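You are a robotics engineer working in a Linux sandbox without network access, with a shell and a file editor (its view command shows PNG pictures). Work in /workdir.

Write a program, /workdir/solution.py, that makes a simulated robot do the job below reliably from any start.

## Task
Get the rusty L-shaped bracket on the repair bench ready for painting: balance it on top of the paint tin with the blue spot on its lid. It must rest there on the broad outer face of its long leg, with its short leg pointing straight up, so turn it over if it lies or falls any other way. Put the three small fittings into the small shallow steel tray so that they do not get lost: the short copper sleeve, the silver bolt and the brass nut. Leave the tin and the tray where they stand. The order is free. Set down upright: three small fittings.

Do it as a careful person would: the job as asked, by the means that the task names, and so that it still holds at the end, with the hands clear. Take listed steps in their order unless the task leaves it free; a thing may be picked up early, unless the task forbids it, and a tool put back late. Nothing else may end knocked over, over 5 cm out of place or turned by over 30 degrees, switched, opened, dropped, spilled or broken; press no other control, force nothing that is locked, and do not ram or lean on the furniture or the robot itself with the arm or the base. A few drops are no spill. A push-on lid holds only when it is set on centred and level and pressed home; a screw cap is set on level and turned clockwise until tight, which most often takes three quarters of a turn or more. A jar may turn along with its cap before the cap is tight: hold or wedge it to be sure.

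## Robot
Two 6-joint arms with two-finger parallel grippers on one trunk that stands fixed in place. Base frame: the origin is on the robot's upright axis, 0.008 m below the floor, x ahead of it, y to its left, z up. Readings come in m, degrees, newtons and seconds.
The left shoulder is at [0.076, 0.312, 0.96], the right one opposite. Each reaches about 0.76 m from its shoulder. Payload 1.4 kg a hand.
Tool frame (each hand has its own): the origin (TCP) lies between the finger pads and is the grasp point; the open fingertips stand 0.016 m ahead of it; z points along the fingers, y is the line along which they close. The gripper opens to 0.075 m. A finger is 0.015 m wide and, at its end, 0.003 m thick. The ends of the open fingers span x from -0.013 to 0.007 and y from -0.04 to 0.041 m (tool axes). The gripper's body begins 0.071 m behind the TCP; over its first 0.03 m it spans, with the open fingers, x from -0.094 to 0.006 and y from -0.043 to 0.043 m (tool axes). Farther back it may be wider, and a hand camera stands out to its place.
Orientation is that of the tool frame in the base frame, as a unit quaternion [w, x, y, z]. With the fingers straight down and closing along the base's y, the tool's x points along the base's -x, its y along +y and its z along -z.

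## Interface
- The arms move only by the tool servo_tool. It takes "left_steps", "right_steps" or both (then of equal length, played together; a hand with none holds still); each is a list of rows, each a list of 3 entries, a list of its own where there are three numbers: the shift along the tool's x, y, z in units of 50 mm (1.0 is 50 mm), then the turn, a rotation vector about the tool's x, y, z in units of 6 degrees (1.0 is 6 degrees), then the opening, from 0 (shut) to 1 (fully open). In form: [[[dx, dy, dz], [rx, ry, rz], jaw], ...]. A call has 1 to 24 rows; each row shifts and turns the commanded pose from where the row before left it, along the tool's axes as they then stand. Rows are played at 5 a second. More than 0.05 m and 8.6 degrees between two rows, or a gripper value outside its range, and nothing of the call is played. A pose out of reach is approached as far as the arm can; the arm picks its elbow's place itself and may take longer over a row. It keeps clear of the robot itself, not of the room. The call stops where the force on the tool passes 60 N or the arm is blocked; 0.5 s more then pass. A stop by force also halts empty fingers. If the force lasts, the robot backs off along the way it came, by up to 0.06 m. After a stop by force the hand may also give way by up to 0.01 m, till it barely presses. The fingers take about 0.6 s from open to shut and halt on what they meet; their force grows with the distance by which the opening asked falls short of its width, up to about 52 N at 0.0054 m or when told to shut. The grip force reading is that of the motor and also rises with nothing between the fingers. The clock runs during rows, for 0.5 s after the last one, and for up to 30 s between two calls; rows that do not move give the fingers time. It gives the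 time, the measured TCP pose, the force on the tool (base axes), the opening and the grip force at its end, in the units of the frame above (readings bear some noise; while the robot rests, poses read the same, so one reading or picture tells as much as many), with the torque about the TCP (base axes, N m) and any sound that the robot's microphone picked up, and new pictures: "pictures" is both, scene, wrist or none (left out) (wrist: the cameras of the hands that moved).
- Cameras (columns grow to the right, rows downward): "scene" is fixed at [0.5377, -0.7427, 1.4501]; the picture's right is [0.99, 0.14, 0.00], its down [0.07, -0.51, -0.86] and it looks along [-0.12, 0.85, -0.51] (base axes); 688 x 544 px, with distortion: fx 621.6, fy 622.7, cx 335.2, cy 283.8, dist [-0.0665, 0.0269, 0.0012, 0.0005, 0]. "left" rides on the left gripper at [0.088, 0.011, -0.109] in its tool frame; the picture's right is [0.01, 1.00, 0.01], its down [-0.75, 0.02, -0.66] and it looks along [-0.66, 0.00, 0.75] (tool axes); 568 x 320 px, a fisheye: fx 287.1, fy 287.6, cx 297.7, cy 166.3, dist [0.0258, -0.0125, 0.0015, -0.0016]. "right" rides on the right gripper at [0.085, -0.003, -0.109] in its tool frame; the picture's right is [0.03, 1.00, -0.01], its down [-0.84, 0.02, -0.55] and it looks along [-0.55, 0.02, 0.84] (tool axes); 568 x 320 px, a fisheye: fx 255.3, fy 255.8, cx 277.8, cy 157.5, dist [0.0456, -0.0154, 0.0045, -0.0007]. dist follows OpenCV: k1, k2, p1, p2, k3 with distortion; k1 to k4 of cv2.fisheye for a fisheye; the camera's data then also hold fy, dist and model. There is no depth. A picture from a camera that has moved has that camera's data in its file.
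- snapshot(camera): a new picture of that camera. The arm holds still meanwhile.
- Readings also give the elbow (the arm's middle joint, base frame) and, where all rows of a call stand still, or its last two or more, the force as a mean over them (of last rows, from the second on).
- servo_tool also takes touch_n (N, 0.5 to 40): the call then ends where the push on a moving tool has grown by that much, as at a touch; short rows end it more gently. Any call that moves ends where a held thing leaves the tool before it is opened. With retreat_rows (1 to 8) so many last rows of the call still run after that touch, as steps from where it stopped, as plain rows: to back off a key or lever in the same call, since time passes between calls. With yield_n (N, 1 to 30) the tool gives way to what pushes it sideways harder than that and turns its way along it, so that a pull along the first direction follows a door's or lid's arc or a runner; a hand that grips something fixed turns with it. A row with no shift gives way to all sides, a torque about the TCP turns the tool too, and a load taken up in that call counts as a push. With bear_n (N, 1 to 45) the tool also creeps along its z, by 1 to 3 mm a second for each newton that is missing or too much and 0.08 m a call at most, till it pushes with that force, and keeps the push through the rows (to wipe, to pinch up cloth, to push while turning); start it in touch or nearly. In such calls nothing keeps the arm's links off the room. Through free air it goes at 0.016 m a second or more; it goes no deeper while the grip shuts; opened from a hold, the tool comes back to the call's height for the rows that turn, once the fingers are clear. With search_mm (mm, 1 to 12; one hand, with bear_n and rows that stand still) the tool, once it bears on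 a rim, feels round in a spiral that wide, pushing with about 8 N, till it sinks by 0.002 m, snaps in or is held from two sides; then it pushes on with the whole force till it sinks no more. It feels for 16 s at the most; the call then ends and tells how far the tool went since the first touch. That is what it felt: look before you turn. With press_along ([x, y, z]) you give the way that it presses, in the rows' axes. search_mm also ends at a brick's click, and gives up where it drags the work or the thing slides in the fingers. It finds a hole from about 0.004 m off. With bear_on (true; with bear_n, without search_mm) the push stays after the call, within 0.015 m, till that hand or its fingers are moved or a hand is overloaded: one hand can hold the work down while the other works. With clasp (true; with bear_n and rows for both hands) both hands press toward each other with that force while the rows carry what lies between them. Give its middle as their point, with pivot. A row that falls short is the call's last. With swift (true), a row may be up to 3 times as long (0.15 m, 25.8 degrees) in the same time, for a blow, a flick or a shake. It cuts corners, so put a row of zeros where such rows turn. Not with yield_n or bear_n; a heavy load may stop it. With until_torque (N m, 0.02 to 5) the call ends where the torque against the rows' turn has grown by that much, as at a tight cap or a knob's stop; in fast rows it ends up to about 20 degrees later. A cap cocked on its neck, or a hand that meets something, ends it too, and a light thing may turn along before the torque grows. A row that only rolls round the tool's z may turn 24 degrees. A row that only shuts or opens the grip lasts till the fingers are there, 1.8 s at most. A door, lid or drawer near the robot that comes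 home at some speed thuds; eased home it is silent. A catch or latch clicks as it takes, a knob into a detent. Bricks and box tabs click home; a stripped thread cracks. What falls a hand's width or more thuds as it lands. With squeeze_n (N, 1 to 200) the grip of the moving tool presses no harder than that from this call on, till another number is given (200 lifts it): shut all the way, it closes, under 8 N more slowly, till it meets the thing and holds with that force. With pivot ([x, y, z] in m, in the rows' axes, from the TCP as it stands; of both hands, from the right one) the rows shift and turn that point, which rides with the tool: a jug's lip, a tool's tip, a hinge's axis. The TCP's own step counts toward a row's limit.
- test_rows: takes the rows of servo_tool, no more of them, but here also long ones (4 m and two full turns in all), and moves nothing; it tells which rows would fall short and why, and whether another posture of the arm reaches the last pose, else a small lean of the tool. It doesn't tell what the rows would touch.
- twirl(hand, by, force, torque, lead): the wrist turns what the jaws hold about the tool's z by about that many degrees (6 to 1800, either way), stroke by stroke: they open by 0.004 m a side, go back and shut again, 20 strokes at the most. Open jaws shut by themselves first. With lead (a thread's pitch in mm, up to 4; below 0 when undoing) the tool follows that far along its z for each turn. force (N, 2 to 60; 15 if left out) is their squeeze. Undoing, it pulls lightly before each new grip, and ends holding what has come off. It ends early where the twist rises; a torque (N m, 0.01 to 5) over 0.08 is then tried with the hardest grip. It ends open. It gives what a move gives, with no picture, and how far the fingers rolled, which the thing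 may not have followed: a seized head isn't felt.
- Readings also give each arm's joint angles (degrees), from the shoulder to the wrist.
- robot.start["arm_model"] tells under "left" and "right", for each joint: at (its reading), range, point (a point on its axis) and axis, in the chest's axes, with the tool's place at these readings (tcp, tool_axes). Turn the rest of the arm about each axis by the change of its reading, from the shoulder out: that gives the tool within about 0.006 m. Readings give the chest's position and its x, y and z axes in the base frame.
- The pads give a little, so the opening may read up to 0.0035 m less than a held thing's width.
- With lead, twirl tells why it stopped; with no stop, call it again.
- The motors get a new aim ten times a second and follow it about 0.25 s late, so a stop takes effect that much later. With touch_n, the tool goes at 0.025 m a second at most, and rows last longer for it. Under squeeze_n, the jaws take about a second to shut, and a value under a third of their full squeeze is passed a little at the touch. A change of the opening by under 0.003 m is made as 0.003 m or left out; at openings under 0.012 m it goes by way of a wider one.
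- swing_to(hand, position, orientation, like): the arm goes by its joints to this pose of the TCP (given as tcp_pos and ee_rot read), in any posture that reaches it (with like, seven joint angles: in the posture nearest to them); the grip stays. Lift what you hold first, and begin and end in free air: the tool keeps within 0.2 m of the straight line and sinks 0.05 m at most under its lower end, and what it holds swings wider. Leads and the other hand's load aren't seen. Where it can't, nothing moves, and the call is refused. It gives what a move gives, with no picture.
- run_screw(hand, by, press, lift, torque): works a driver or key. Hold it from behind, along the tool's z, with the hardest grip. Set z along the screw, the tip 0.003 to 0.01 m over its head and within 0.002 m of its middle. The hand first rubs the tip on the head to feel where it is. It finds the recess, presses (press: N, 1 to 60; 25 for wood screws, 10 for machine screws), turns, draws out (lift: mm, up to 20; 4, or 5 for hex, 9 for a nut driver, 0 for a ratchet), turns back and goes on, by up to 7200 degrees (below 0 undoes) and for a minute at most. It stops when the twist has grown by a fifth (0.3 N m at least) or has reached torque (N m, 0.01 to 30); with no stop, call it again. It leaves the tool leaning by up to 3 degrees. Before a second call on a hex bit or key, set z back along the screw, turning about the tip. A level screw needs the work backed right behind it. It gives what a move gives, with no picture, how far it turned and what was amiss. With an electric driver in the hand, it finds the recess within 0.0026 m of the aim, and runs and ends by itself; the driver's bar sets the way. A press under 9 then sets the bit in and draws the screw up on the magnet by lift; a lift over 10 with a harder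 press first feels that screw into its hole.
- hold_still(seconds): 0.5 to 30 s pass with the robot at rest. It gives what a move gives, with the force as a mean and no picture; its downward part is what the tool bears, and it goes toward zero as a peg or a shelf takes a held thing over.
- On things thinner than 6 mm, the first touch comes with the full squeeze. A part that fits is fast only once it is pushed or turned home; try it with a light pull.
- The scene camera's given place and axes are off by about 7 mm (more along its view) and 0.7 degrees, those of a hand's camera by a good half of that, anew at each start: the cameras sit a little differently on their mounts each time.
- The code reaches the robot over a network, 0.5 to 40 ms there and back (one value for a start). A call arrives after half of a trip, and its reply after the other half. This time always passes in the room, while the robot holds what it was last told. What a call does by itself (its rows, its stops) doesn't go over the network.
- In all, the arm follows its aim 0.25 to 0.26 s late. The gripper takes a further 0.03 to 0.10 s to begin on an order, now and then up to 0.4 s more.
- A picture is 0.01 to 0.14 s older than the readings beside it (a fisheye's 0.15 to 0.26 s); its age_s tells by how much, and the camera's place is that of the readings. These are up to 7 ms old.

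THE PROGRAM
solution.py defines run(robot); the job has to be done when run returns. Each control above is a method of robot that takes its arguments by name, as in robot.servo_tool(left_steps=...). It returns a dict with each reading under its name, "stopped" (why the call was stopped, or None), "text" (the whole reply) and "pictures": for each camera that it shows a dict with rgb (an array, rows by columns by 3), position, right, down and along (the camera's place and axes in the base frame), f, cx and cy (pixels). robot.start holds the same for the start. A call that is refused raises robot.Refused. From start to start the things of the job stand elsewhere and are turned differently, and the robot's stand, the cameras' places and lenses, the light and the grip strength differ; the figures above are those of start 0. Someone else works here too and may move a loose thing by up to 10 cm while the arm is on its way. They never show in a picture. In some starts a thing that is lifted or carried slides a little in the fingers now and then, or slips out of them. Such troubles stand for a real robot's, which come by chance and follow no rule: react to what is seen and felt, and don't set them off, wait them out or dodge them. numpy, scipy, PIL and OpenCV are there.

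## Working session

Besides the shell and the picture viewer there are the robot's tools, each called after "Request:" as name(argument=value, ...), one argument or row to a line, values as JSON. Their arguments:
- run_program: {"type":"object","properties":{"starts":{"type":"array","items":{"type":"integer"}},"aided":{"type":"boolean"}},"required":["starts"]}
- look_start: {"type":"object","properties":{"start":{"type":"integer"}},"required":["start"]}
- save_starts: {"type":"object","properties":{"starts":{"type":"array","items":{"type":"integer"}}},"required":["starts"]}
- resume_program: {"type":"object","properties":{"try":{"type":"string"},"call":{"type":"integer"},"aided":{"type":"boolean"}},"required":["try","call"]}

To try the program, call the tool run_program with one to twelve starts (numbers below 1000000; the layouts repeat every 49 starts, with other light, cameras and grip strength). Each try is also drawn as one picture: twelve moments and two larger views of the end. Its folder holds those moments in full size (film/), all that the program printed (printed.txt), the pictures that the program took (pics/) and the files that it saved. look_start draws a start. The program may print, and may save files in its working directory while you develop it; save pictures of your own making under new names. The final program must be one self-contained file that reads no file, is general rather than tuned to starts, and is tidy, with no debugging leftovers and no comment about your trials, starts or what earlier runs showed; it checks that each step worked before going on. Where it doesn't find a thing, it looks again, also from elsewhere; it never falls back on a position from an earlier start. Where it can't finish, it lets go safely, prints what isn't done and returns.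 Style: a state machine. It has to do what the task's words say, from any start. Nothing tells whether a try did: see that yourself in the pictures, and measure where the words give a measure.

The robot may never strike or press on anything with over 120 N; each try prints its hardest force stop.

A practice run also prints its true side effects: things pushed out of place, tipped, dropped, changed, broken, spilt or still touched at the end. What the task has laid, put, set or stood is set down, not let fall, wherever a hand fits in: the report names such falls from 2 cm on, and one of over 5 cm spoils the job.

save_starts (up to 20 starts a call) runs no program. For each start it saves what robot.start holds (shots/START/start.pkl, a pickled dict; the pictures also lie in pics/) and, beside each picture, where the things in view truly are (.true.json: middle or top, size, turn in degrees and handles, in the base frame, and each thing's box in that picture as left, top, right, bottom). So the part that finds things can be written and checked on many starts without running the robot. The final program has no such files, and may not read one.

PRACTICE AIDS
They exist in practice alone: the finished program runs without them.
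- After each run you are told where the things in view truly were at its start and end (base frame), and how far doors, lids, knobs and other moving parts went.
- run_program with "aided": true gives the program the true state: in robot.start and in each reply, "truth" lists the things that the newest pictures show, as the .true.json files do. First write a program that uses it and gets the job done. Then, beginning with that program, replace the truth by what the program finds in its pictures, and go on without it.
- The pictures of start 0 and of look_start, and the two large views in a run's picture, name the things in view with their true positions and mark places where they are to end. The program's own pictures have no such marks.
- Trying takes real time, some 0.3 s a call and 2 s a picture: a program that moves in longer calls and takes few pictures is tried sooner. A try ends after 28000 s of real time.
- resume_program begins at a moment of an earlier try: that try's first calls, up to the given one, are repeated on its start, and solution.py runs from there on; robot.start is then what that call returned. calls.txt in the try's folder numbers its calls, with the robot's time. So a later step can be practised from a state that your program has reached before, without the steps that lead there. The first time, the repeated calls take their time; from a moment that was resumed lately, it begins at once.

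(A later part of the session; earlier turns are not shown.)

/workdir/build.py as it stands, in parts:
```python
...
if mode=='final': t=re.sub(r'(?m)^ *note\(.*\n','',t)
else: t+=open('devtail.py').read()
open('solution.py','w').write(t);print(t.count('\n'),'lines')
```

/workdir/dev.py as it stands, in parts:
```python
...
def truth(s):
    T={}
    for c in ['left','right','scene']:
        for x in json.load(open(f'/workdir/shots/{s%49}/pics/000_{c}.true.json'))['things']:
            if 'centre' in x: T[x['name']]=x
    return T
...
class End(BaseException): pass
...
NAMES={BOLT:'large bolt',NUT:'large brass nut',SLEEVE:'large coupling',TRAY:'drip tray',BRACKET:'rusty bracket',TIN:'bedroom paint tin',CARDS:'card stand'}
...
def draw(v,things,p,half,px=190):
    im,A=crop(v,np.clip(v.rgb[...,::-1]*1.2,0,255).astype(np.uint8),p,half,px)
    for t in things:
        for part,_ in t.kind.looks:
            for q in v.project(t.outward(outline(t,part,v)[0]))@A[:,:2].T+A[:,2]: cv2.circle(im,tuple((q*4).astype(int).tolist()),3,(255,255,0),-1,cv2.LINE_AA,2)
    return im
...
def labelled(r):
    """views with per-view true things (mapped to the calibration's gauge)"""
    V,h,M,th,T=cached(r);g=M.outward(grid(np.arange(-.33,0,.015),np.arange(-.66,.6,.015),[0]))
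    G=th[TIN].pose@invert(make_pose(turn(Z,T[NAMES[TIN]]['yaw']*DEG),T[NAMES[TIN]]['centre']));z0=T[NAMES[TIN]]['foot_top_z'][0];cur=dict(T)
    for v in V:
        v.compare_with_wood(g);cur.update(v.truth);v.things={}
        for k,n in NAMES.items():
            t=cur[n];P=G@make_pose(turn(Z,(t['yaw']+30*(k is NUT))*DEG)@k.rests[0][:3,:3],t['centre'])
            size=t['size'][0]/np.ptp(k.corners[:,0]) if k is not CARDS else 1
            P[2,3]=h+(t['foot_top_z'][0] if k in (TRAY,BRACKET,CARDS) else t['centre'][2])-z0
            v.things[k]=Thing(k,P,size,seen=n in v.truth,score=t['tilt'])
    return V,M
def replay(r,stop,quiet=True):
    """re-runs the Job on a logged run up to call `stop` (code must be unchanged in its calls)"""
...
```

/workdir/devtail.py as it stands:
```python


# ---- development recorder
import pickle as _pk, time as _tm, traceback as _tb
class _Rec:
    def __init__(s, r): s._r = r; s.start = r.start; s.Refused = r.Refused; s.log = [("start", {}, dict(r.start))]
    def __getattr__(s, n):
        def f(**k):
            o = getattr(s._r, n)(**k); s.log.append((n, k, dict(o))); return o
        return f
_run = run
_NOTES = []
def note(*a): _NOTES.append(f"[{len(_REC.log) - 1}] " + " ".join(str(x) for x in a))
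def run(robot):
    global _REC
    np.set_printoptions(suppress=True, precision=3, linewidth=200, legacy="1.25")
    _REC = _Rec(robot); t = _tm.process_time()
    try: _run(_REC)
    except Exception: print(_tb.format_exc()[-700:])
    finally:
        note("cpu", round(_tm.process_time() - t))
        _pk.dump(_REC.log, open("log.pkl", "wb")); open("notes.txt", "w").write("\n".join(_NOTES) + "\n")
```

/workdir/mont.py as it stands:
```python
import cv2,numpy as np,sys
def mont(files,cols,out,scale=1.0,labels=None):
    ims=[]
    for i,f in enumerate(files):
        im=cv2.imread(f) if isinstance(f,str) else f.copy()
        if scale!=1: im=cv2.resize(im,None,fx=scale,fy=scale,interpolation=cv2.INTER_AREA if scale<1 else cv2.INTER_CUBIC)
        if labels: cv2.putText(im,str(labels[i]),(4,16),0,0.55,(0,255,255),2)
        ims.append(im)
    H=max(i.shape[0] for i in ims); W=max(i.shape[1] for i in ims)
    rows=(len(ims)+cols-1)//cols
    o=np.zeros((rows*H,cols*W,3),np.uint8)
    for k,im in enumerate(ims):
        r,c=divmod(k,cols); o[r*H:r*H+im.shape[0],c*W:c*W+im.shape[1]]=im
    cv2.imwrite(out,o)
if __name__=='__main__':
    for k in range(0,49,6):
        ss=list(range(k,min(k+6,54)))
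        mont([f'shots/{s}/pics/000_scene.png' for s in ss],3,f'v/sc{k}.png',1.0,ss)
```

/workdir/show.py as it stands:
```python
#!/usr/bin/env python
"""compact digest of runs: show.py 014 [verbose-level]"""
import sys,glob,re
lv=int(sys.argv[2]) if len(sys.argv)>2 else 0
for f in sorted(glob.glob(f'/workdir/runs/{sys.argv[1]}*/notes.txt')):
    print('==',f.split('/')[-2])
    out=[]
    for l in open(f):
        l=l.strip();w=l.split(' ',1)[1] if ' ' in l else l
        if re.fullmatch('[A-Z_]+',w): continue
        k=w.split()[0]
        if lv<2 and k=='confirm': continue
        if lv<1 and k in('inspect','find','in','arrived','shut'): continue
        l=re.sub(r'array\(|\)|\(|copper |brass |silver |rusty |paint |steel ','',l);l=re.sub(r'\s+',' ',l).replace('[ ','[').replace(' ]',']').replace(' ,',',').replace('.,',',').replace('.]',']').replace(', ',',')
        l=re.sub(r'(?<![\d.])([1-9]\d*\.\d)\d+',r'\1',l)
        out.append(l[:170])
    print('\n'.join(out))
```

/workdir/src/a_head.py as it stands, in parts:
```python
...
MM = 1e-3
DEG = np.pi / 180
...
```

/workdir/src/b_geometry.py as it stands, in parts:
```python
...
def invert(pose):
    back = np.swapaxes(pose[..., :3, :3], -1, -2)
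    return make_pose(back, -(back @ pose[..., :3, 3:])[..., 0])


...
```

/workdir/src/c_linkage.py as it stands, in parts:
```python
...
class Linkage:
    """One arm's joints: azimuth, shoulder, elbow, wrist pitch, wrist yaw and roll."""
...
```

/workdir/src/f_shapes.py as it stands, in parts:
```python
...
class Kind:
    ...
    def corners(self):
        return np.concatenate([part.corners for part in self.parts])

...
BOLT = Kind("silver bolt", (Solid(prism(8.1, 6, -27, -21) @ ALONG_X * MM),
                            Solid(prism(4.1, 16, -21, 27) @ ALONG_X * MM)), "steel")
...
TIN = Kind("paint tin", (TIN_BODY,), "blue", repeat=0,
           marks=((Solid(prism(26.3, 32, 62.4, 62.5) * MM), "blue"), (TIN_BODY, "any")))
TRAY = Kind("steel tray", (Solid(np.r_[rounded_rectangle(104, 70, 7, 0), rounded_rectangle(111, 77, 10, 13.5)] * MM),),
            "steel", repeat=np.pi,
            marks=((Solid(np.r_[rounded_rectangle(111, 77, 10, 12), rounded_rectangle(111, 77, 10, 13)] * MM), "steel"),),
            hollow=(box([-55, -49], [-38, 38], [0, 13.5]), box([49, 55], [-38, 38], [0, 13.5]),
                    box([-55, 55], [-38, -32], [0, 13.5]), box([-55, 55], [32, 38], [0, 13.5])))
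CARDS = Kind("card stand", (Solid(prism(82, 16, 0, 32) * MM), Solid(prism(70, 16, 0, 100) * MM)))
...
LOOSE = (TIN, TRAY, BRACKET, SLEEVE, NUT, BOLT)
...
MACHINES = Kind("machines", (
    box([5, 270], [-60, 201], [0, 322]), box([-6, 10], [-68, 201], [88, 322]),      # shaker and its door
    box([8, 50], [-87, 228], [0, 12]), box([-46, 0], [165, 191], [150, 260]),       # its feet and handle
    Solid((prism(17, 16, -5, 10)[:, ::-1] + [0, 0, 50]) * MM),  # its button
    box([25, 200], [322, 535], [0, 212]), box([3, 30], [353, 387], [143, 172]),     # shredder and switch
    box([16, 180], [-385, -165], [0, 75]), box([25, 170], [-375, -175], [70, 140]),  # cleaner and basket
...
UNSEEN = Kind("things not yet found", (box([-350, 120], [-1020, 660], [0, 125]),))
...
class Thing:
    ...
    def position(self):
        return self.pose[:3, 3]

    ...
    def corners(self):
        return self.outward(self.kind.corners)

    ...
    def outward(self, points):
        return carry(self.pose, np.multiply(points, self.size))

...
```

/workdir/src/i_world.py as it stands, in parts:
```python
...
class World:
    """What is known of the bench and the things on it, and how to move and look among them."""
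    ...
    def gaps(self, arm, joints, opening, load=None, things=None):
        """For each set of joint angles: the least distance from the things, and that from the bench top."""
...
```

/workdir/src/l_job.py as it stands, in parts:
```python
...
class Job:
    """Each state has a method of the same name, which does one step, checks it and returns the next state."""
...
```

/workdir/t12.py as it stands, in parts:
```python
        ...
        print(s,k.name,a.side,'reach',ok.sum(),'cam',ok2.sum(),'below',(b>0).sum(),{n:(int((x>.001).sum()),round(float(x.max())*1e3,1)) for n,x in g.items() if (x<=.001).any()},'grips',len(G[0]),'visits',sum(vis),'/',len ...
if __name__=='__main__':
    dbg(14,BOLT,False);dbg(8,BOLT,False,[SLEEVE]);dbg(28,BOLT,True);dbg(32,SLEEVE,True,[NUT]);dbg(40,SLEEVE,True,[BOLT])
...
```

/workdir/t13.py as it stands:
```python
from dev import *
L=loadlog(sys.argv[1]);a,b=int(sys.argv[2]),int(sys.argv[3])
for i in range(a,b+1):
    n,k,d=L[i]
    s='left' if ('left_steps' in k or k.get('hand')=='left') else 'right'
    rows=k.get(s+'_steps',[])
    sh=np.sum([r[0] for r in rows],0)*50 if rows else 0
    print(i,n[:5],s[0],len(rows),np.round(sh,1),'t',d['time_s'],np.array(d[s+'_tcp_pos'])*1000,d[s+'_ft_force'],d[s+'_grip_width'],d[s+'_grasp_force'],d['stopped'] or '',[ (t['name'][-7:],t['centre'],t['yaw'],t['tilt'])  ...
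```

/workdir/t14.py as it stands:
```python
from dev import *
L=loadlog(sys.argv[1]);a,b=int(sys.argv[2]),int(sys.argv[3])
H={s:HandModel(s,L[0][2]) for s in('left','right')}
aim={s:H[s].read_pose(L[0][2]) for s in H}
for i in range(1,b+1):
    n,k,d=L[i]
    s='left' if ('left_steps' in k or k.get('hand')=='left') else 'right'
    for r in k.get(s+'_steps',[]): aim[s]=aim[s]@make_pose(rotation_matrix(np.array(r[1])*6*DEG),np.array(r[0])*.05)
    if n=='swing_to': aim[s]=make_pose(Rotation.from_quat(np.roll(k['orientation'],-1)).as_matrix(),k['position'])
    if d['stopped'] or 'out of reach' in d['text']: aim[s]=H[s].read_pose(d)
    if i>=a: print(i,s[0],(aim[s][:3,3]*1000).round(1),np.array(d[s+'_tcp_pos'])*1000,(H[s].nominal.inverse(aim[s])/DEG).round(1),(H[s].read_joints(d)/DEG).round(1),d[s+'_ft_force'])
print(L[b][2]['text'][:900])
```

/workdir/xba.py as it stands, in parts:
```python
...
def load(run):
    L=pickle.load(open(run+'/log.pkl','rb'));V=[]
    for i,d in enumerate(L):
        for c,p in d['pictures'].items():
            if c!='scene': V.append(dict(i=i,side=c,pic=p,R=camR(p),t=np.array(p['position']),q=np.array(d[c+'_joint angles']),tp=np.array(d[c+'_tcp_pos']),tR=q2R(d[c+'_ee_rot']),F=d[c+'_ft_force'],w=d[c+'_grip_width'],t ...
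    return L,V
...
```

```bash
cd /workdir; python show.py 015
```

```text
== 015_start2
[75] plan bolt 0 tray left 8.5 w 8 [[-39,31,82,70,-32,-97],34,0.0,[-48,44,61,57,27,54],34,0.0]
[95] replan False machines 0
[101] replan False machines 0
[106] replan False machines 0
[111] replan False machines 0
[128] down 4.1 [-0.271 0.218 -4.0] [2.4,-3.4,4.1]
[137] plan bolt 0 tray left 7.0 w 7 [[-41,31,84,70,-36,-97],33,0.0,[-46,50,51,69,35,72],33,0.0]
[155] replan False machines 0
[163] replan False machines 0
[166] replan False machines 0
[170] replan False machines 0
[190] down 2.8 [-0.646 -0.076 -2.8] [3.0,-3.4,4.9]
[198] plan bolt 0 tray left 8.7 w 8 [[-37,28,86,66,-32,-92],34,0.0,[-48,44,61,57,27,54],34,0.0]
[232] down -0.7 [0.227 0.29 0.677] [1.9,0.3,2.5]
[240] plan nut 0 tray left 4.9 w 22 [[-46,48,60,32,-0,-0],48,0.0,[-58,38,75,35,-25,-34],32,0.0]
[272] down -0.3 [-0.405 0.408 0.261] [-2.7,4.0,1.3]
[279] plan sleeve 0 tray left 2.0 w 24 [[-31,47,56,53,13,27],50,0.0,[-56,33,78,45,-14,-29],40,0.0]
[314] down 0.4 [-1.2 0.019 -0.408] [0.3,-3.1,4.2]
[322] plan bracket 0 tin right 5.6 w 28 [[-17,30,82,54,-42,-70],54,0.0,[7,29,59,47,-0,-0],54,0.0]
[359] down -0.8 [-0.198 -0.334 0.836] [10.4,1.2,4.8]
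[371] cpu 206
== 015_start3
[92] plan bolt 0 tray left 7.0 w 8 [[-17,31,80,50,-14,-33],34,0.0,[-40,17,99,41,-6,-14],34,0.0]
[124] down -0.6 [0.377 -0.05 0.63] [-0.7,1.5,1.5]
[132] plan nut 0 tray left 3.6 w 21 [[5,29,81,56,9,33],47,0.0,[-42,28,82,63,14,64],37,0.0]
[167] down 1.2 [0.04 0.286 -1.2] [4.3,-3.3,4.3]
[174] plan sleeve 0 tray left 1.6 w 21 [[-16,41,64,51,-14,-28],47,0.0,[-29,25,87,66,28,85],37,0.0]
[184] TROUBLE the hand was held up on its way to the sleeve
[191] plan sleeve 0 tray left 1.7 w 22 [[-13,34,77,37,4,7],48,0.0,[-28,22,91,60,31,78],38,0.0]
[220] down 7.3 [-0.486 0.074 -7.2] [1.4,-0.1,1.7]
[220] TROUBLE the sleeve met something on its way down
[221] replan True tray 0
[237] down 1.4 [-1.0 -0.143 -1.3] [2.3,0.5,6.7]
[245] plan bracket 0 tin right 5.1 w 29 [[6,13,102,44,-19,-39],55,0.0,[31,21,64,67,0,1],55,0.0]
[276] down -0.0 [0.807 0.597 0.033] [4.3,3.2,3.7]
[289] cpu 152
== 015_start5
[78] plan bolt 0 tray left 7.7 w 7 [[-36,57,46,35,-28,-39],33,-0.14,[-22,31,91,13,22,10],23,-0.14]
[115] down 2.2 [0.092 0.327 -2.1] [-0.1,1.4,1.7]
[123] plan nut 0 tray left 2.9 w 19 [[-9,46,60,42,3,4],45,0.0,[-23,46,59,45,11,18],29,0.0]
[130] TROUBLE the sleeve is not where it was
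[147] plan nut 0 tray left 4.0 w 19 [[-9,35,84,17,4,4],45,0.0,[-21,30,92,15,6,6],29,0.0]
[181] down 0.8 [-2.1 1.1 -0.778] [1.9,-1.6,2.1]
[192] plan sleeve 0 tray left 3.3 w 23 [[-6,45,70,15,-7,-6],49,0.0,[-21,33,88,11,18,16],39,0.0]
[227] down 0.8 [-2.8 1.3 -0.785] [3.4,-0.9,4.0]
[235] plan bracket 0 tin right 0.6 w 5 [[-6,34,85,17,-26,-24],31,0.0,[18,35,55,41,-12,-10],31,0.0]
[254] TROUBLE the right arm stopped: stopped in row 2 right hand: the held thing left the tool; the commanded pose is now the measured one
[268] plan bracket 0 tin right 0.7 w 5 [[3,15,109,21,-39,-43],31,0.0,[18,35,55,41,-12,-10],31,0.0]
[292] TROUBLE the tin is not where it was
[292] replan False machines 0
[310] down 0.2 [-0.94 -0.702 -0.245] [-0.4,-0.8,1.1]
[323] plan bracket 0 tin right 4.2 w 5 [[-2,12,119,5,-49,-38],31,0.0,[5,41,45,58,-55,-48],31,0.0]
[367] down -3.2 [0.154 -0.197 3.2] [8.3,-0.9,3.1]
[382] cpu 190
== 015_start6
[93] plan bolt 0 tray right 11.0 w 48 [[21,63,34,31,-6,-5],74,0.0,[34,29,89,29,43,46],58,0.0]
[103] TROUBLE the hand was held up on its way to the bolt
[110] plan bolt 0 tray right 11.1 w 47 [[21,60,40,26,-6,-4],73,0.0,[35,29,91,26,45,46],57,0.0]
[119] TROUBLE the hand was held up on its way to the bolt
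[125] plan bolt 0 tray right 11.2 w 48 [[20,61,39,27,-9,-6],74,0.0,[35,28,90,27,44,46],58,0.0]
[146] replan False machines 0
[153] replan False machines 0
[160] replan False machines 0
[166] replan False machines 0
[178] down 7.7 [2.5 1.2 -7.1] [-0.9,-0.7,0.3]
[185] plan bolt 0 tray right 12.4 w 48 [[22,63,35,28,-5,-3],74,0.0,[35,29,90,27,44,46],58,0.0]
[219] down 1.6 [0.023 0.267 -1.5] [-2.2,0.0,2.7]
[227] plan nut 0 tray right 7.7 w 23 [[39,68,26,34,-13,-10],49,0.0,[37,29,88,30,46,49],33,0.0]
[265] down 0.4 [-1.1 -0.873 -0.421] [0.4,0.8,1.9]
[272] plan sleeve 0 tray right 1.3 w 22 [[39,46,58,36,0,1],48,0.0,[15,24,90,38,-29,-42],38,0.0]
[293] TROUBLE the right arm stopped: stopped in row 8 right hand: the held thing left the tool; the commanded pose is now the measured one
[307] plan sleeve 0 tray right 1.3 w 23 [[29,44,56,49,-8,-12],49,0.0,[21,24,87,38,-7,-12],39,0.0]
[341] down -0.7 [-2.0 -0.399 0.665] [-2.4,-0.6,2.3]
[348] plan bolt 0 tray right 21.7 w 8 [[14,36,71,51,-29,-49],18,0.0,[33,31,79,50,30,53],34,0.0]
[362] TROUBLE the hand was held up on its way to the bolt
[369] plan bracket 0 tin right 0.7 w 5 [[-18,20,105,-0,1,1],31,0.0,[1,17,80,27,-1,-1],31,0.0]
[391] replan True tin 0
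[413] down -0.9 [-2.4 0.403 0.917] [5.3,0.1,2.9]
[426] cpu 213
== 015_start7
[80] plan bolt 0 tray left 6.9 w 8 [[-21,49,53,44,23,30],34,0.0,[-30,20,100,22,13,15],34,0.0]
[117] down 0.3 [-2.0 1.1 -0.317] [0.6,1.0,2.6]
[125] plan nut 0 tray left 4.0 w 21 [[-16,39,74,23,6,6],47,0.0,[-48,44,61,73,-44,-87],37,0.0]
[160] down 0.8 [-1.2 -0.644 -0.807] [3.4,-5.0,4.7]
[167] plan sleeve 0 tray left 2.8 w 23 [[-15,51,56,19,-5,-4],49,0.0,[-40,19,105,11,-33,-28],39,0.0]
[195] down 0.4 [-1.7 0.598 -0.441] [-3.1,1.9,1.4]
[202] plan bracket 0 tin right 0.7 w 5 [[-19,32,88,5,-16,-11],31,0.0,[8,36,53,35,13,9],31,0.0]
[226] replan True tin 0
[246] down -0.7 [-1.7 0.242 0.664] [5.4,1.3,2.7]
[259] cpu 118
== 015_start9
[80] plan bolt 0 tray left 7.0 w 8 [[-2,44,61,47,-2,31],34,0.28,[-1,-1,121,34,13,59],34,0.28]
[99] TROUBLE no clear way for the left arm
[99] replan True tray 0
[99] TROUBLE no clear way for the left arm
[99] replan True tray 0
[99] TROUBLE no clear way for the left arm
[99] replan True machines 0
[115] down 0.9 [-4.2 1.8 -0.914] [3.3,-1.9,3.0]
[123] plan bolt 0 tray left 5.5 w 8 [[-18,47,52,69,4,20],34,0.0,[-2,17,98,59,10,57],34,0.0]
[157] down 1.2 [-0.582 0.014 -1.2] [1.4,-0.2,4.0]
[165] plan nut 0 tray left 2.2 w 20 [[34,4,120,24,16,23],46,0.0,[-6,4,118,27,-20,-31],30,0.0]
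[200] down -0.1 [-1.3 0.207 0.09] [1.0,0.1,3.9]
[208] plan sleeve 0 tray left 1.4 w 24 [[13,32,82,26,9,11],50,0.0,[-9,-12,133,21,-15,-19],40,0.0]
[238] down -1.0 [-2.6 0.793 0.987] [1.3,-0.3,2.7]
[245] plan bracket 0 tin right 6.0 w 28 [[8,30,91,8,-28,-21],54,0.0,[32,44,42,39,-5,-3],54,0.0]
[267] down 49.1 [16.5 14.3 -43.1] [-6.5,-4.7,-5.8]
[267] TROUBLE the bracket met something on its way down
[268] replan True tin 0
[273] down 49.0 [17.6 10.8 -43.8] [-4.0,-4.7,-3.6]
[273] TROUBLE the bracket met something on its way down
[274] replan True tin 0
[286] down 5.9 [-1.3 -0.239 -5.8] [0.6,-0.4,0.3]
[303] cpu 195
```

```bash
cd /workdir && cp -r src bak/src_015 && cat > snap.py <<'E'
"""snap.py RUN...: replays runs (same code!) and stores states at every picture + plan"""
from dev import *
import dev,copy
def one(r):
    S=[];ph=World.photograph;JJ=[]
    init=Job.__init__
    def i2(s,rb): init(s,rb);JJ.append(s)
    def p2(s,arm):
        v=ph(s,arm);J=JJ[0]
        if v.tints is not None:
            w=copy.copy(v);w.hand=copy.copy(v.hand);w.hand.errors=v.hand.errors.copy();w.tints=v.tints.astype(np.float16)
            S.append(dict(call=J.robot.i,view=w,load=arm.load and (arm.load.kind.name,arm.load.pose,arm.load.size),things={k.name:(t.pose,t.size) for k,t in s.things.items()},h=s.height,truth={t['name']:t for t in arm.reply.get('truth',[]) if 'centre' in t}))
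        return v
    World.photograph=p2;Job.__init__=i2
    replay(r,None);World.photograph=ph;Job.__init__=init
    pickle.dump(S,open(f'runs/{r}/snap.pkl','wb'));return r
if __name__=='__main__':
    import multiprocessing as mp
    for o in mp.Pool(2).imap(one,sys.argv[1:]): pass
E
python - <<'E'
t=open('devtail.py').read()
t=t.replace('''def run(robot):
    global _REC''','''_SNAP = []; _ph = World.photograph
def _p2(s, arm):
    v = _ph(s, arm)
    if v.tints is not None:
        w = copy.copy(v); w.hand = copy.copy(v.hand); w.hand.errors = v.hand.errors.copy(); w.tints = v.tints.astype(np.float16)
        d = dict(w.__dict__); h = dict(w.hand.__dict__); h["nominal"] = h["nominal"].base; h["lens"] = h["lens"].__dict__; d["hand"] = h
        _SNAP.append(dict(call=len(_REC.log) - 1, view=d, load=arm.load and (arm.load.kind.name, arm.load.pose, arm.load.size), things={k.name: (t.pose, t.size) for k, t in s.things.items()}, h=s.height, truth={t["name"]: t for t in arm.reply.get("truth", []) if "centre" in t}))
    return v
World.photograph = _p2
def run(robot):
    global _REC''').replace('''        _pk.dump(_REC.log''','''        _pk.dump(_SNAP, open("snap.pkl", "wb")); _pk.dump(_REC.log''')
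open('devtail.py','w').write(t)
E
cat >> dev.py <<'E'
KINDS={k.name:k for k in (*LOOSE,CARDS,MACHINES,UNSEEN)}
def _obj(c,d): o=object.__new__(c);o.__dict__.update(d);return o
def snaps(r):
    """views with .call .load .things .truth .h"""
    out=[];cur={}
    for s in pickle.load(open(f'/workdir/runs/{r}/snap.pkl','rb')):
        v=s['view']
        if isinstance(v,dict):
            h=v['hand'];v=_obj(View,v);v.hand=_obj(HandModel,{**h,'nominal':Linkage(h['nominal']),'lens':_obj(Lens,h['lens'])})
        v.tints=v.tints.astype(np.float32);v.call=s['call'];v.h=s['h'];cur={**cur,**s['truth']};v.truth=cur;v.shown=set(s['truth'])
        v.things={KINDS[n]:Thing(KINDS[n],*p) for n,p in s['things'].items()}
        v.load=s['load'] and Thing(KINDS[s['load'][0]],v.tool@s['load'][1],s['load'][2]);out.append(v)
    return out
E
df -h /workdir | tail -1; du -sh runs; python snap.py 015_start2 015_start6 015_start5 015_start9 >/dev/null; python show.py 015_start6 1 | sed -n 7,40p
```

```text
/dev/vda        252G  3.4G   78G   5% /
1.5G	runs
[46] find bolt [0.71,0,[0.687,-0.043,0.914],0.7,0,[0.687,-0.043,0.914],0.69,0,[0.687,-0.043,0.914]]
[52] inspect tin [0.7,0,0.7,0] [1.0,0.979,[0.597,-0.354,0.971],[-0.286,2.0,0]]
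[57] inspect tray [0.85,0,0.85,0] [0.93,0.989,[0.505,-0.103,0.908],[0.832,0.021,0]]
[62] inspect bracket [0.89,0,0.89,0,0.67,0,0.54,0] [1.0,0.971,[0.541,-0.535,0.908],[0.28,2.1,0]]
[69] inspect sleeve [0.73,0,0.73,0,0.72,0,0.72,0] [1.0,0.973,[0.52,0.068,0.92],[0.216,0.657,0]]
[74] inspect nut [0.41,0,0.41,0,0.4,0,0.4,0] [1.0,1.0,[0.602,0.079,0.913],[-0.095,0.643,0]]
[83] find nut [0.59,0,[0.576,0.15,0.913],0.59,0,[0.575,0.15,0.913],0.59,0,[0.575,0.15,0.913]]
[87] inspect nut [0.84,0,0.83,0,0.83,0,0.81,0] [1.0,1.0,[0.576,0.15,0.913],[0.242,-0.039,-0]]
[93] inspect bolt [0.56,0,0.55,0,0.51,0,0.45,0] [1.0,0.89,[0.688,-0.045,0.915],[1.2,-1.1,0]]
[93] plan bolt 0 tray right 11.0 w 48 [[21,63,34,31,-6,-5],74,0.0,[34,29,89,29,43,46],58,0.0]
[103] arrived 33.8 [4.5 3.4 -33.3] [-0.275 -0.122 -0.118]
[103] TROUBLE the hand was held up on its way to the bolt
[110] inspect bolt [0.56,0,0.54,0,0.5,0,0.49,0] [1.0,0.876,[0.69,-0.045,0.915],[2.5,-2.3,0]]
[110] plan bolt 0 tray right 11.1 w 47 [[21,60,40,26,-6,-4],73,0.0,[35,29,91,26,45,46],57,0.0]
[119] arrived 29.3 [3.1 0.401 -29.4] [0.151 -0.427 0.076]
[119] TROUBLE the hand was held up on its way to the bolt
[125] inspect bolt [0.43,0,0.42,0,0.39,0,0.35,0] [1.0,0.888,[0.69,-0.047,0.916],[1.9,1.5,0]]
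[125] plan bolt 0 tray right 11.2 w 48 [[20,61,39,27,-9,-6],74,0.0,[35,28,90,27,44,46],58,0.0]
[137] arrived -1.9 [-0.529 0.045 1.8] [0.264 -0.131 -0.019]
[138] shut 0.0533 0.048 29.6
[140] in hand bolt 0.27 0.24 0.81 [2.9 1.5 -3.9] [-1.1 -0.894 -1.4]
[146] in hand bolt 0.53 0.69 0.72 [2.8 -0.477 -12.8] [-1.1 -1.6 -0.823]
[146] replan False machines 0
[153] in hand bolt 0.25 0.42 0.7 [5.1 -1.9 1.3] [-0.265 -9.9 -0.423]
[153] replan False machines 0
[160] in hand bolt 0.23 0.44 0.71 [5.5 -1.5 0.651] [-0.303 -13.6 -0.647]
[160] replan False machines 0
[166] in hand bolt 0.21 0.44 0.71 [5.1 -1.8 1.2] [-0.155 -11.6 -0.406]
[166] replan False machines 0
[170] in hand bolt 0.23 0.45 0.72 [4.4 -1.3 2.4] [-1.2 -18.1 -0.324]
[178] down 7.7 [2.5 1.2 -7.1] [-0.9,-0.7,0.3]
[185] inspect bolt [0.51,0,0.51,0,0.5,0,0.45,0] [1.0,0.896,[0.69,-0.038,0.917],[2.1,11.0,0]]
[185] plan bolt 0 tray right 12.4 w 48 [[22,63,35,28,-5,-3],74,0.0,[35,29,90,27,44,46],58,0.0]
[200] arrived 0.5 [0.349 0.491 -0.387] [-0.213 -0.15 -0.16]
```

```bash
cd /workdir && cat > ta.py <<'E'
from dev import *
ims=[];lb=[]
for r in ('015_start6','015_start2'):
    V=snaps(r)
    for v in V:
        if v.load and v.load.kind is BOLT and v.call in (140,146,153,90,91,92,93,94,95,101) : ims.append(draw(v,[v.load],v.load.position,.05,250));lb.append(f'{r[-1]}:{v.call}')
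        elif r[-1]=='6' and 88<v.call<135 and BOLT in v.things: ims.append(draw(v,[v.things[BOLT]],v.things[BOLT].position,.05,250));lb.append(f'6:{v.call}')
mont(ims,5,'v/a.png',1,lb)
E
python ta.py; python t14.py 015_start6 99 103 | head -5;python t14.py 015_start6 115 119 | head -5; python t14.py 015_start3 180 184 | head -5; python t14.py 015_start3 215 220 | head -6; python t14.py 015_start9 264 267 | head -4; grep "in hand silver" runs/015_start2/notes.txt | cut -c1-110 | head -4
```

```text
99 r [676.6 -48.3 977.7] [675.7 -46.8 966. ] [20.9 61.8 26.5 37.1 -6.5 -5.7] [21.2 61.8 28.4 36.  -5.9 -5.6] [11.9, 5.9, 2.0]
100 r [678.2 -47.5 989.2] [678.  -47.3 996.5] [21.  64.6 18.7 41.2 -6.6 -5.7] [21.1 64.  18.7 41.1 -6.1 -5.8] [-6.1, -2.7, -0.4]
101 r [678.2 -47.5 989.2] [678.  -47.3 996.8] [21.  64.6 18.7 41.2 -6.6 -5.7] [21.1 64.2 18.1 41.5 -6.1 -5.8] [-4.1, -1.6, 0.5]
102 r [679.7 -48.6 977.1] [678.  -46.4 967.3] [20.8 61.2 28.3 35.  -6.7 -5.8] [21.2 63.5 25.1 37.4 -6.1 -5.8] [5.0, 1.7, 0.3]
103 r [685.1 -48.2 965.9] [683.6 -48.  971.5] [20.6 63.4 26.7 34.5 -6.8 -5.9] [20.8 63.7 24.7 36.2 -6.2 -5.9] [-8.6, -2.8, -0.4]
115 r [676.1 -46.1 982.6] [675.6 -45.9 985. ] [21.  57.4 35.2 30.7 -6.8 -5.1] [21.2 57.2 35.2 30.8 -6.5 -5.3] [-14.4, -4.4, -4.7]
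116 r [675.8 -45.6 980.4] [675.1 -45.1 983.2] [21.1 57.4 35.7 30.4 -6.7 -5.1] [21.3 57.1 35.7 30.5 -6.3 -5.3] [8.8, 4.2, 3.0]
117 r [675.8 -45.6 980.4] [675.3 -45.4 982.7] [21.1 57.4 35.7 30.4 -6.7 -5.1] [21.2 57.3 35.4 30.7 -6.5 -5.2] [-4.5, -0.8, -1.0]
118 r [677.9 -48.6 968.2] [676.4 -47.9 963.1] [20.7 56.9 39.4 27.1 -7.  -5.3] [20.9 57.2 39.5 27.5 -6.6 -5.2] [5.1, 2.4, 0.9]
119 r [681.6 -48.5 957.6] [680.7 -47.  966. ] [20.6 58.  39.8 25.7 -7.1 -5.4] [20.9 57.3 39.4 26.1 -6.4 -5.2] [2.4, 1.2, 1.5]
180 l [569.5 167.5 971.1] [569.1 166.6 979.3] [-16.7  40.2  55.   55.2 -14.4 -31.3] [-16.6  39.7  54.2  55.9 -13.9 -31. ] [0.6, -0.7, 2.0]
181 l [570.3 166.5 959.1] [570.  166.8 965.1] [-16.8  40.1  58.   52.4 -14.4 -31.3] [-16.7  39.7  57.4  52.9 -14.2 -31.2] [4.3, -0.9, 3.0]
182 l [571.7 165.7 947.2] [572.1 165.5 956.3] [-16.8  40.3  60.4  49.8 -14.5 -31.4] [-16.8  39.7  59.6  50.4 -14.3 -31.1] [1.1, -1.2, 2.3]
183 l [572.1 165.9 936.6] [571.4 165.3 941.5] [-16.8  40.3  62.8  47.4 -14.5 -31.4] [-16.8  39.8  62.5  47.8 -14.2 -31.2] [-6.0, 2.5, -1.8]
184 l [573.6 166.3 932. ] [574.4 165.8 942.2] [-16.7  40.7  63.2  46.6 -14.4 -31.3] [-16.6  39.9  62.5  47.1 -14.2 -31.2] [-0.2, 0.5, 1.7]
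215 l [388.7  62.4 943.8] [390.5  64.9 945.1] [-28.5  20.6  89.6  57.6  32.   74.9] [-28.2  20.7  89.2  58.2  31.7  75.2] [0.3, 1.6, 1.5]
216 l [388.3  61.6 938.5] [391.1  62.5 942.1] [-28.6  20.8  90.7  56.4  31.9  74.7] [-28.5  20.6  90.1  56.7  31.6  74.9] [5.2, -2.0, 1.1]
217 l [387.4  62.3 934.4] [388.9  63.  936.7] [-28.6  20.7  91.8  55.4  31.9  74.8] [-28.5  20.7  91.2  55.9  31.6  74.7] [4.4, -0.6, 1.5]
218 l [387.9  62.4 932.3] [389.3  63.2 935.4] [-28.5  20.8  92.   55.   31.9  74.8] [-28.5  20.8  91.3  55.7  31.7  75. ] [3.1, 0.1, 1.0]
219 l [388.2  62.2 930.3] [389.2  63.5 933.7] [-28.5  21.   92.3  54.6  31.9  74.8] [-28.4  20.6  91.9  55.   31.6  74.9] [1.4, -0.4, 2.6]
220 l [388.5  61.7 928.5] [390.1  62.8 933.2] [-28.6  21.1  92.5  54.2  31.9  74.8] [-28.5  20.8  91.8  54.9  31.6  74.9] [1.4, -0.1, 1.7]
264 r [ 556.2   21.1 1109.4] [ 554.2   19.8 1073.2] [32.7 38.4 40.  44.1 -2.1 -4.7] [32.6 39.9 42.5 45.  -2.3 -4.7] [5.0, 2.7, -2.0]
265 r [ 556.9   21.6 1121.4] [ 555.5   20.1 1095.5] [32.7 37.9 39.2 43.6 -2.  -4.7] [32.6 38.8 41.2 44.3 -2.1 -4.8] [-7.0, -4.0, -6.4]
266 r [ 556.9   21.6 1121.4] [ 555.5   20.1 1095.8] [32.7 37.9 39.2 43.6 -2.  -4.7] [32.6 38.8 41.1 44.5 -2.1 -4.8] [-1.3, -0.1, -4.1]
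267 r [ 563.3   27.9 1113. ] [ 558.4   23.  1101.6] [32.9 40.1 37.5 43.1 -1.8 -4.6] [32.7 39.7 39.1 44.5 -2.1 -4.8] [-6.5, -4.7, -5.8]
[89] in hand silver bolt 0.33 0.41 0.3 [-3.694 -1.083  2.354] [1.31  2.781 0.883]
[95] in hand silver bolt 0.14 0.5 0.32 [-1.302 -0.917 -3.673] [ -0.899 -21.411  -0.652]
[101] in hand silver bolt 0.59 0.62 0.41 [ 5.481  0.627 -0.963] [-1.144 15.99  -0.639]
[106] in hand silver bolt 0.58 0.62 0.4 [ 5.813  0.694 -1.463] [-1.22  15.573 -0.771]
```

View /workdir/v/a.png

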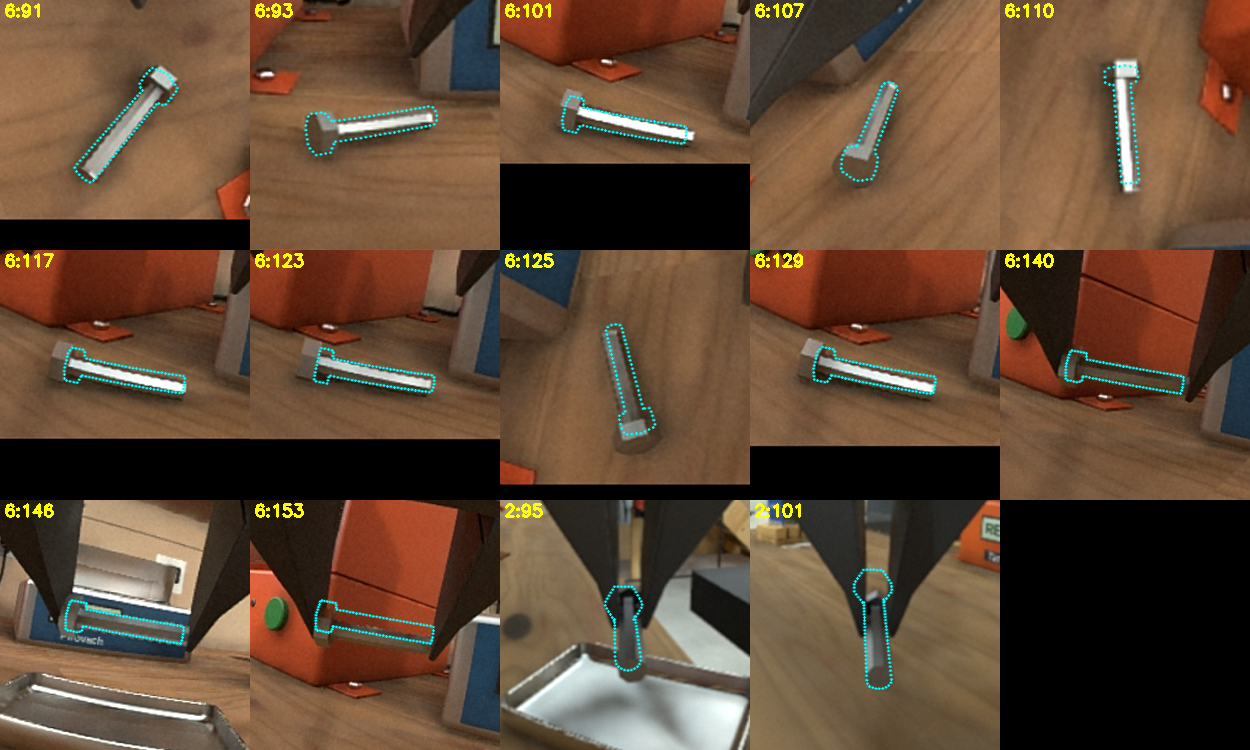

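```bash
cd /workdir && cat > t15.py <<'E'
"""true in-hand displacement"""
from dev import *
def true_thing(v,k,size=None):
    t=v.truth[NAMES[k]];refs=[r for r in (TIN,TRAY) if r in v.things and NAMES[r] in v.truth]
    off=np.mean([v.things[r].position[:2]-v.truth[NAMES[r]]['centre'][:2] for r in refs],0);dz=v.h-v.truth[NAMES[TIN]]['foot_top_z'][0]
    return np.array(t['centre'])+np.r_[off,dz],t
if __name__=='__main__':
  for r in sys.argv[1:]:
    for f in sorted(glob.glob(f'runs/{r}*/snap.pkl')):
        V=snaps(f.split('/')[1]);o=[];L=None
        for v in V:
            if not v.load: L=None;continue
            k=v.load.kind
            if L is None: L=invert(v.tool)@v.load.pose;o.append('| '+k.name.split()[1][:3])
            if NAMES[k] not in v.shown: continue
            e=replace(v.load,pose=v.tool@L);p,t=true_thing(v,k);c=e.outward([(k.corners.min(0)+k.corners.max(0))/2])[0]
            o.append(f"{v.call}:"+','.join('%.0f'%x for x in (p-c)@v.tool[:3,:3]/MM)+f"t{t['tilt']}")
        print(f.split('/')[1],' '.join(o))
E
python t15.py 015; python - <<'E'
from dev import *
S={k:[] for k in LOOSE}
for s in range(60):
    T={}
    for c in ['left','right','scene']:
        for x in json.load(open(f'/workdir/shots/{s}/pics/000_{c}.true.json'))['things']:
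            if 'centre' in x: T[x['name']]=x
    for k in LOOSE:
        if NAMES[k] in T: S[k].append(T[NAMES[k]]['size'])
for k in S: print(k.name,np.min(S[k],0),np.mean(S[k],0).round(4),np.max(S[k],0),np.ptp(k.corners,axis=0))
E
python t13.py 015_start5 245 325 "paint tin" brack | grep -E "\[\(|stopped" | sed 's/servo.* \[(/ /' | cut -c1-130 | head -9
cat > ta.py <<'E'
from dev import *
r0=World.route
def r1(s,arm,goal):
    o=r0(s,arm,goal)
    if o is None:
        st=arm.joints;print(st/DEG,goal/DEG);P=np.linspace(st,goal,12);print(np.array(s.gaps(arm,P,arm.opening,arm.load))/MM)
        for t in s.things.values(): print(t.kind.name,s.gaps(arm,P,arm.opening,arm.load,[t])[0]/MM)
        raise End()
    return o
World.route=r1
replay('015_start9',100)
E
python ta.py
```

```text
015_start2 | bol 89:5,1,-1t4 95:1,-4,1t4 101:5,2,-2t4 106:5,2,-2t4 111:5,2,-3t5 115:5,1,-2t5 | bol 151:2,2,1t4 155:-3,-4,2t4 163:3,2,-1t4 166:3,3,-1t4 170:4,4,-1t4 176:3,3,-1t4 | bol 213:5,3,-3t4 218:0,-4,1t4 | nut 256:0,-2,-0t2 260:2,-4,-0t1 | sle 295:1,-4,-2t0 302:2,-4,-1t0 | bra 338:2,-4,-5t1 345:1,-2,-6t1
015_start5 | bol 99:1,0,1t6 103:2,-4,2t5 | nut 166:-0,-2,1t3 169:-0,-1,3t2 | sle 210:1,-1,1t2 215:0,-3,2t1 | bra 252:26,-6,25t1 | bra 287:5,-5,-6t3 292:3,-8,-5t1 298:4,-5,-6t1 | bra 341:0,-5,-2t3 348:-2,-3,-2t1
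015_start6 | bol 140:-0,3,0t2 146:0,-2,0t0 153:-1,3,1t0 160:-1,3,2t0 166:-1,3,1t0 170:-2,3,1t0 | bol 203:1,3,3t4 207:2,-1,3t4 | nut 245:-1,1,2t3 253:-1,-0,4t1 | sle 292:-0,1,-1t1 | sle 323:-1,1,0t1 327:-1,1,0t1 | bra 387:-0,-1,2t4 391:5,-1,5t2 396:6,-2,5t3
015_start9 | bol 99:3,-1,-1t6 103:2,-0,1t6 | bol 141:2,-1,1t3 144:1,-2,1t3 | nut 185:2,-1,-1t2 188:2,-0,-1t1 | sle 224:1,-1,-3t1 227:1,-1,-2t0 | bra 263:2,0,-7t2 266:3,1,-6t0 272:3,2,-6t0 278:3,2,-6t0
paint tin [0.106 0.106 0.122] [0.106 0.106 0.122] [0.106 0.106 0.122] [0.105 0.105 0.125]
steel tray [0.106 0.074 0.013] [0.11  0.077 0.013] [0.115 0.08  0.014] [0.111 0.077 0.013]
rusty bracket [0.16 0.03 0.06] [0.16 0.03 0.06] [0.16 0.03 0.06] [0.16 0.03 0.06]
copper sleeve [0.022 0.022 0.023] [0.024 0.024 0.025] [0.026 0.026 0.027] [0.023 0.023 0.024]
brass nut [0.021 0.018 0.009] [0.023 0.02  0.01 ] [0.025 0.021 0.01 ] [0.024 0.02  0.01 ]
silver bolt [0.054 0.017 0.015] [0.054 0.017 0.015] [0.054 0.017 0.015] [0.054 0.016 0.014]
252  'bracket', [0.647, -0.365, 0.922], -60.0, 1), ('int tin', [0.638, -0.149, 0.952], -131.0, 0)] 
254 servo r 2 [-7.3  2.6  4.5] t 577.9 [ 591.4 -102.4 1102.1] [1.3, 0.1, -0.5] 0.0 39.7 stopped in row 2 (right hand): the held th
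258  'bracket', [0.551, -0.231, 0.921], -32.0, 0), ('int tin', [0.643, -0.134, 0.952], -137.0, 0)] 
260  'bracket', [0.551, -0.231, 0.921], -32.0, 0), ('int tin', [0.643, -0.134, 0.952], -137.0, 0)] 
263  'bracket', [0.551, -0.231, 0.921], -32.0, 0), ('int tin', [0.643, -0.134, 0.952], -137.0, 0)] 
266  'bracket', [0.551, -0.231, 0.921], -32.0, 0), ('int tin', [0.643, -0.134, 0.952], -137.0, 0)] 
268  'bracket', [0.551, -0.231, 0.921], -32.0, 0), ('int tin', [0.643, -0.134, 0.952], -137.0, 0)] 
276  'bracket', [0.551, -0.231, 0.921], -32.0, 0), ('int tin', [0.643, -0.134, 0.952], -137.0, 0)] 
287  'bracket', [0.54, -0.237, 0.955], -32.0, 3), ('int tin', [0.643, -0.134, 0.952], -137.0, 0)] 
[-2.236 42.095 56.519 54.247 -2.451 30.186] [ -1.201  -5.706 116.053  43.684  12.372  58.929]
[[14.258 17.143 16.414 26.036 40.    40.    40.    40.    40.    40.    39.933 34.352]
 [32.252 40.217 47.016 52.586 56.871 59.822 61.4   61.574 60.32  57.626 53.487 47.906]]
machines [14.258 17.143 16.414 26.036 40.    40.    40.    40.    40.    40.    40.    40.   ]
card stand [40. 40. 40. 40. 40. 40. 40. 40. 40. 40. 40. 40.]
paint tin [40. 40. 40. 40. 40. 40. 40. 40. 40. 40. 40. 40.]
steel tray [40.    40.    40.    40.    40.    40.    40.    40.    40.    40.    39.933 34.352]
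rusty bracket [40. 40. 40. 40. 40. 40. 40. 40. 40. 40. 40. 40.]
copper sleeve [40. 40. 40. 40. 40. 40. 40. 40. 40. 40. 40. 40.]
brass nut [40. 40. 40. 40. 40. 40. 40. 40. 40. 40. 40. 40.]
```

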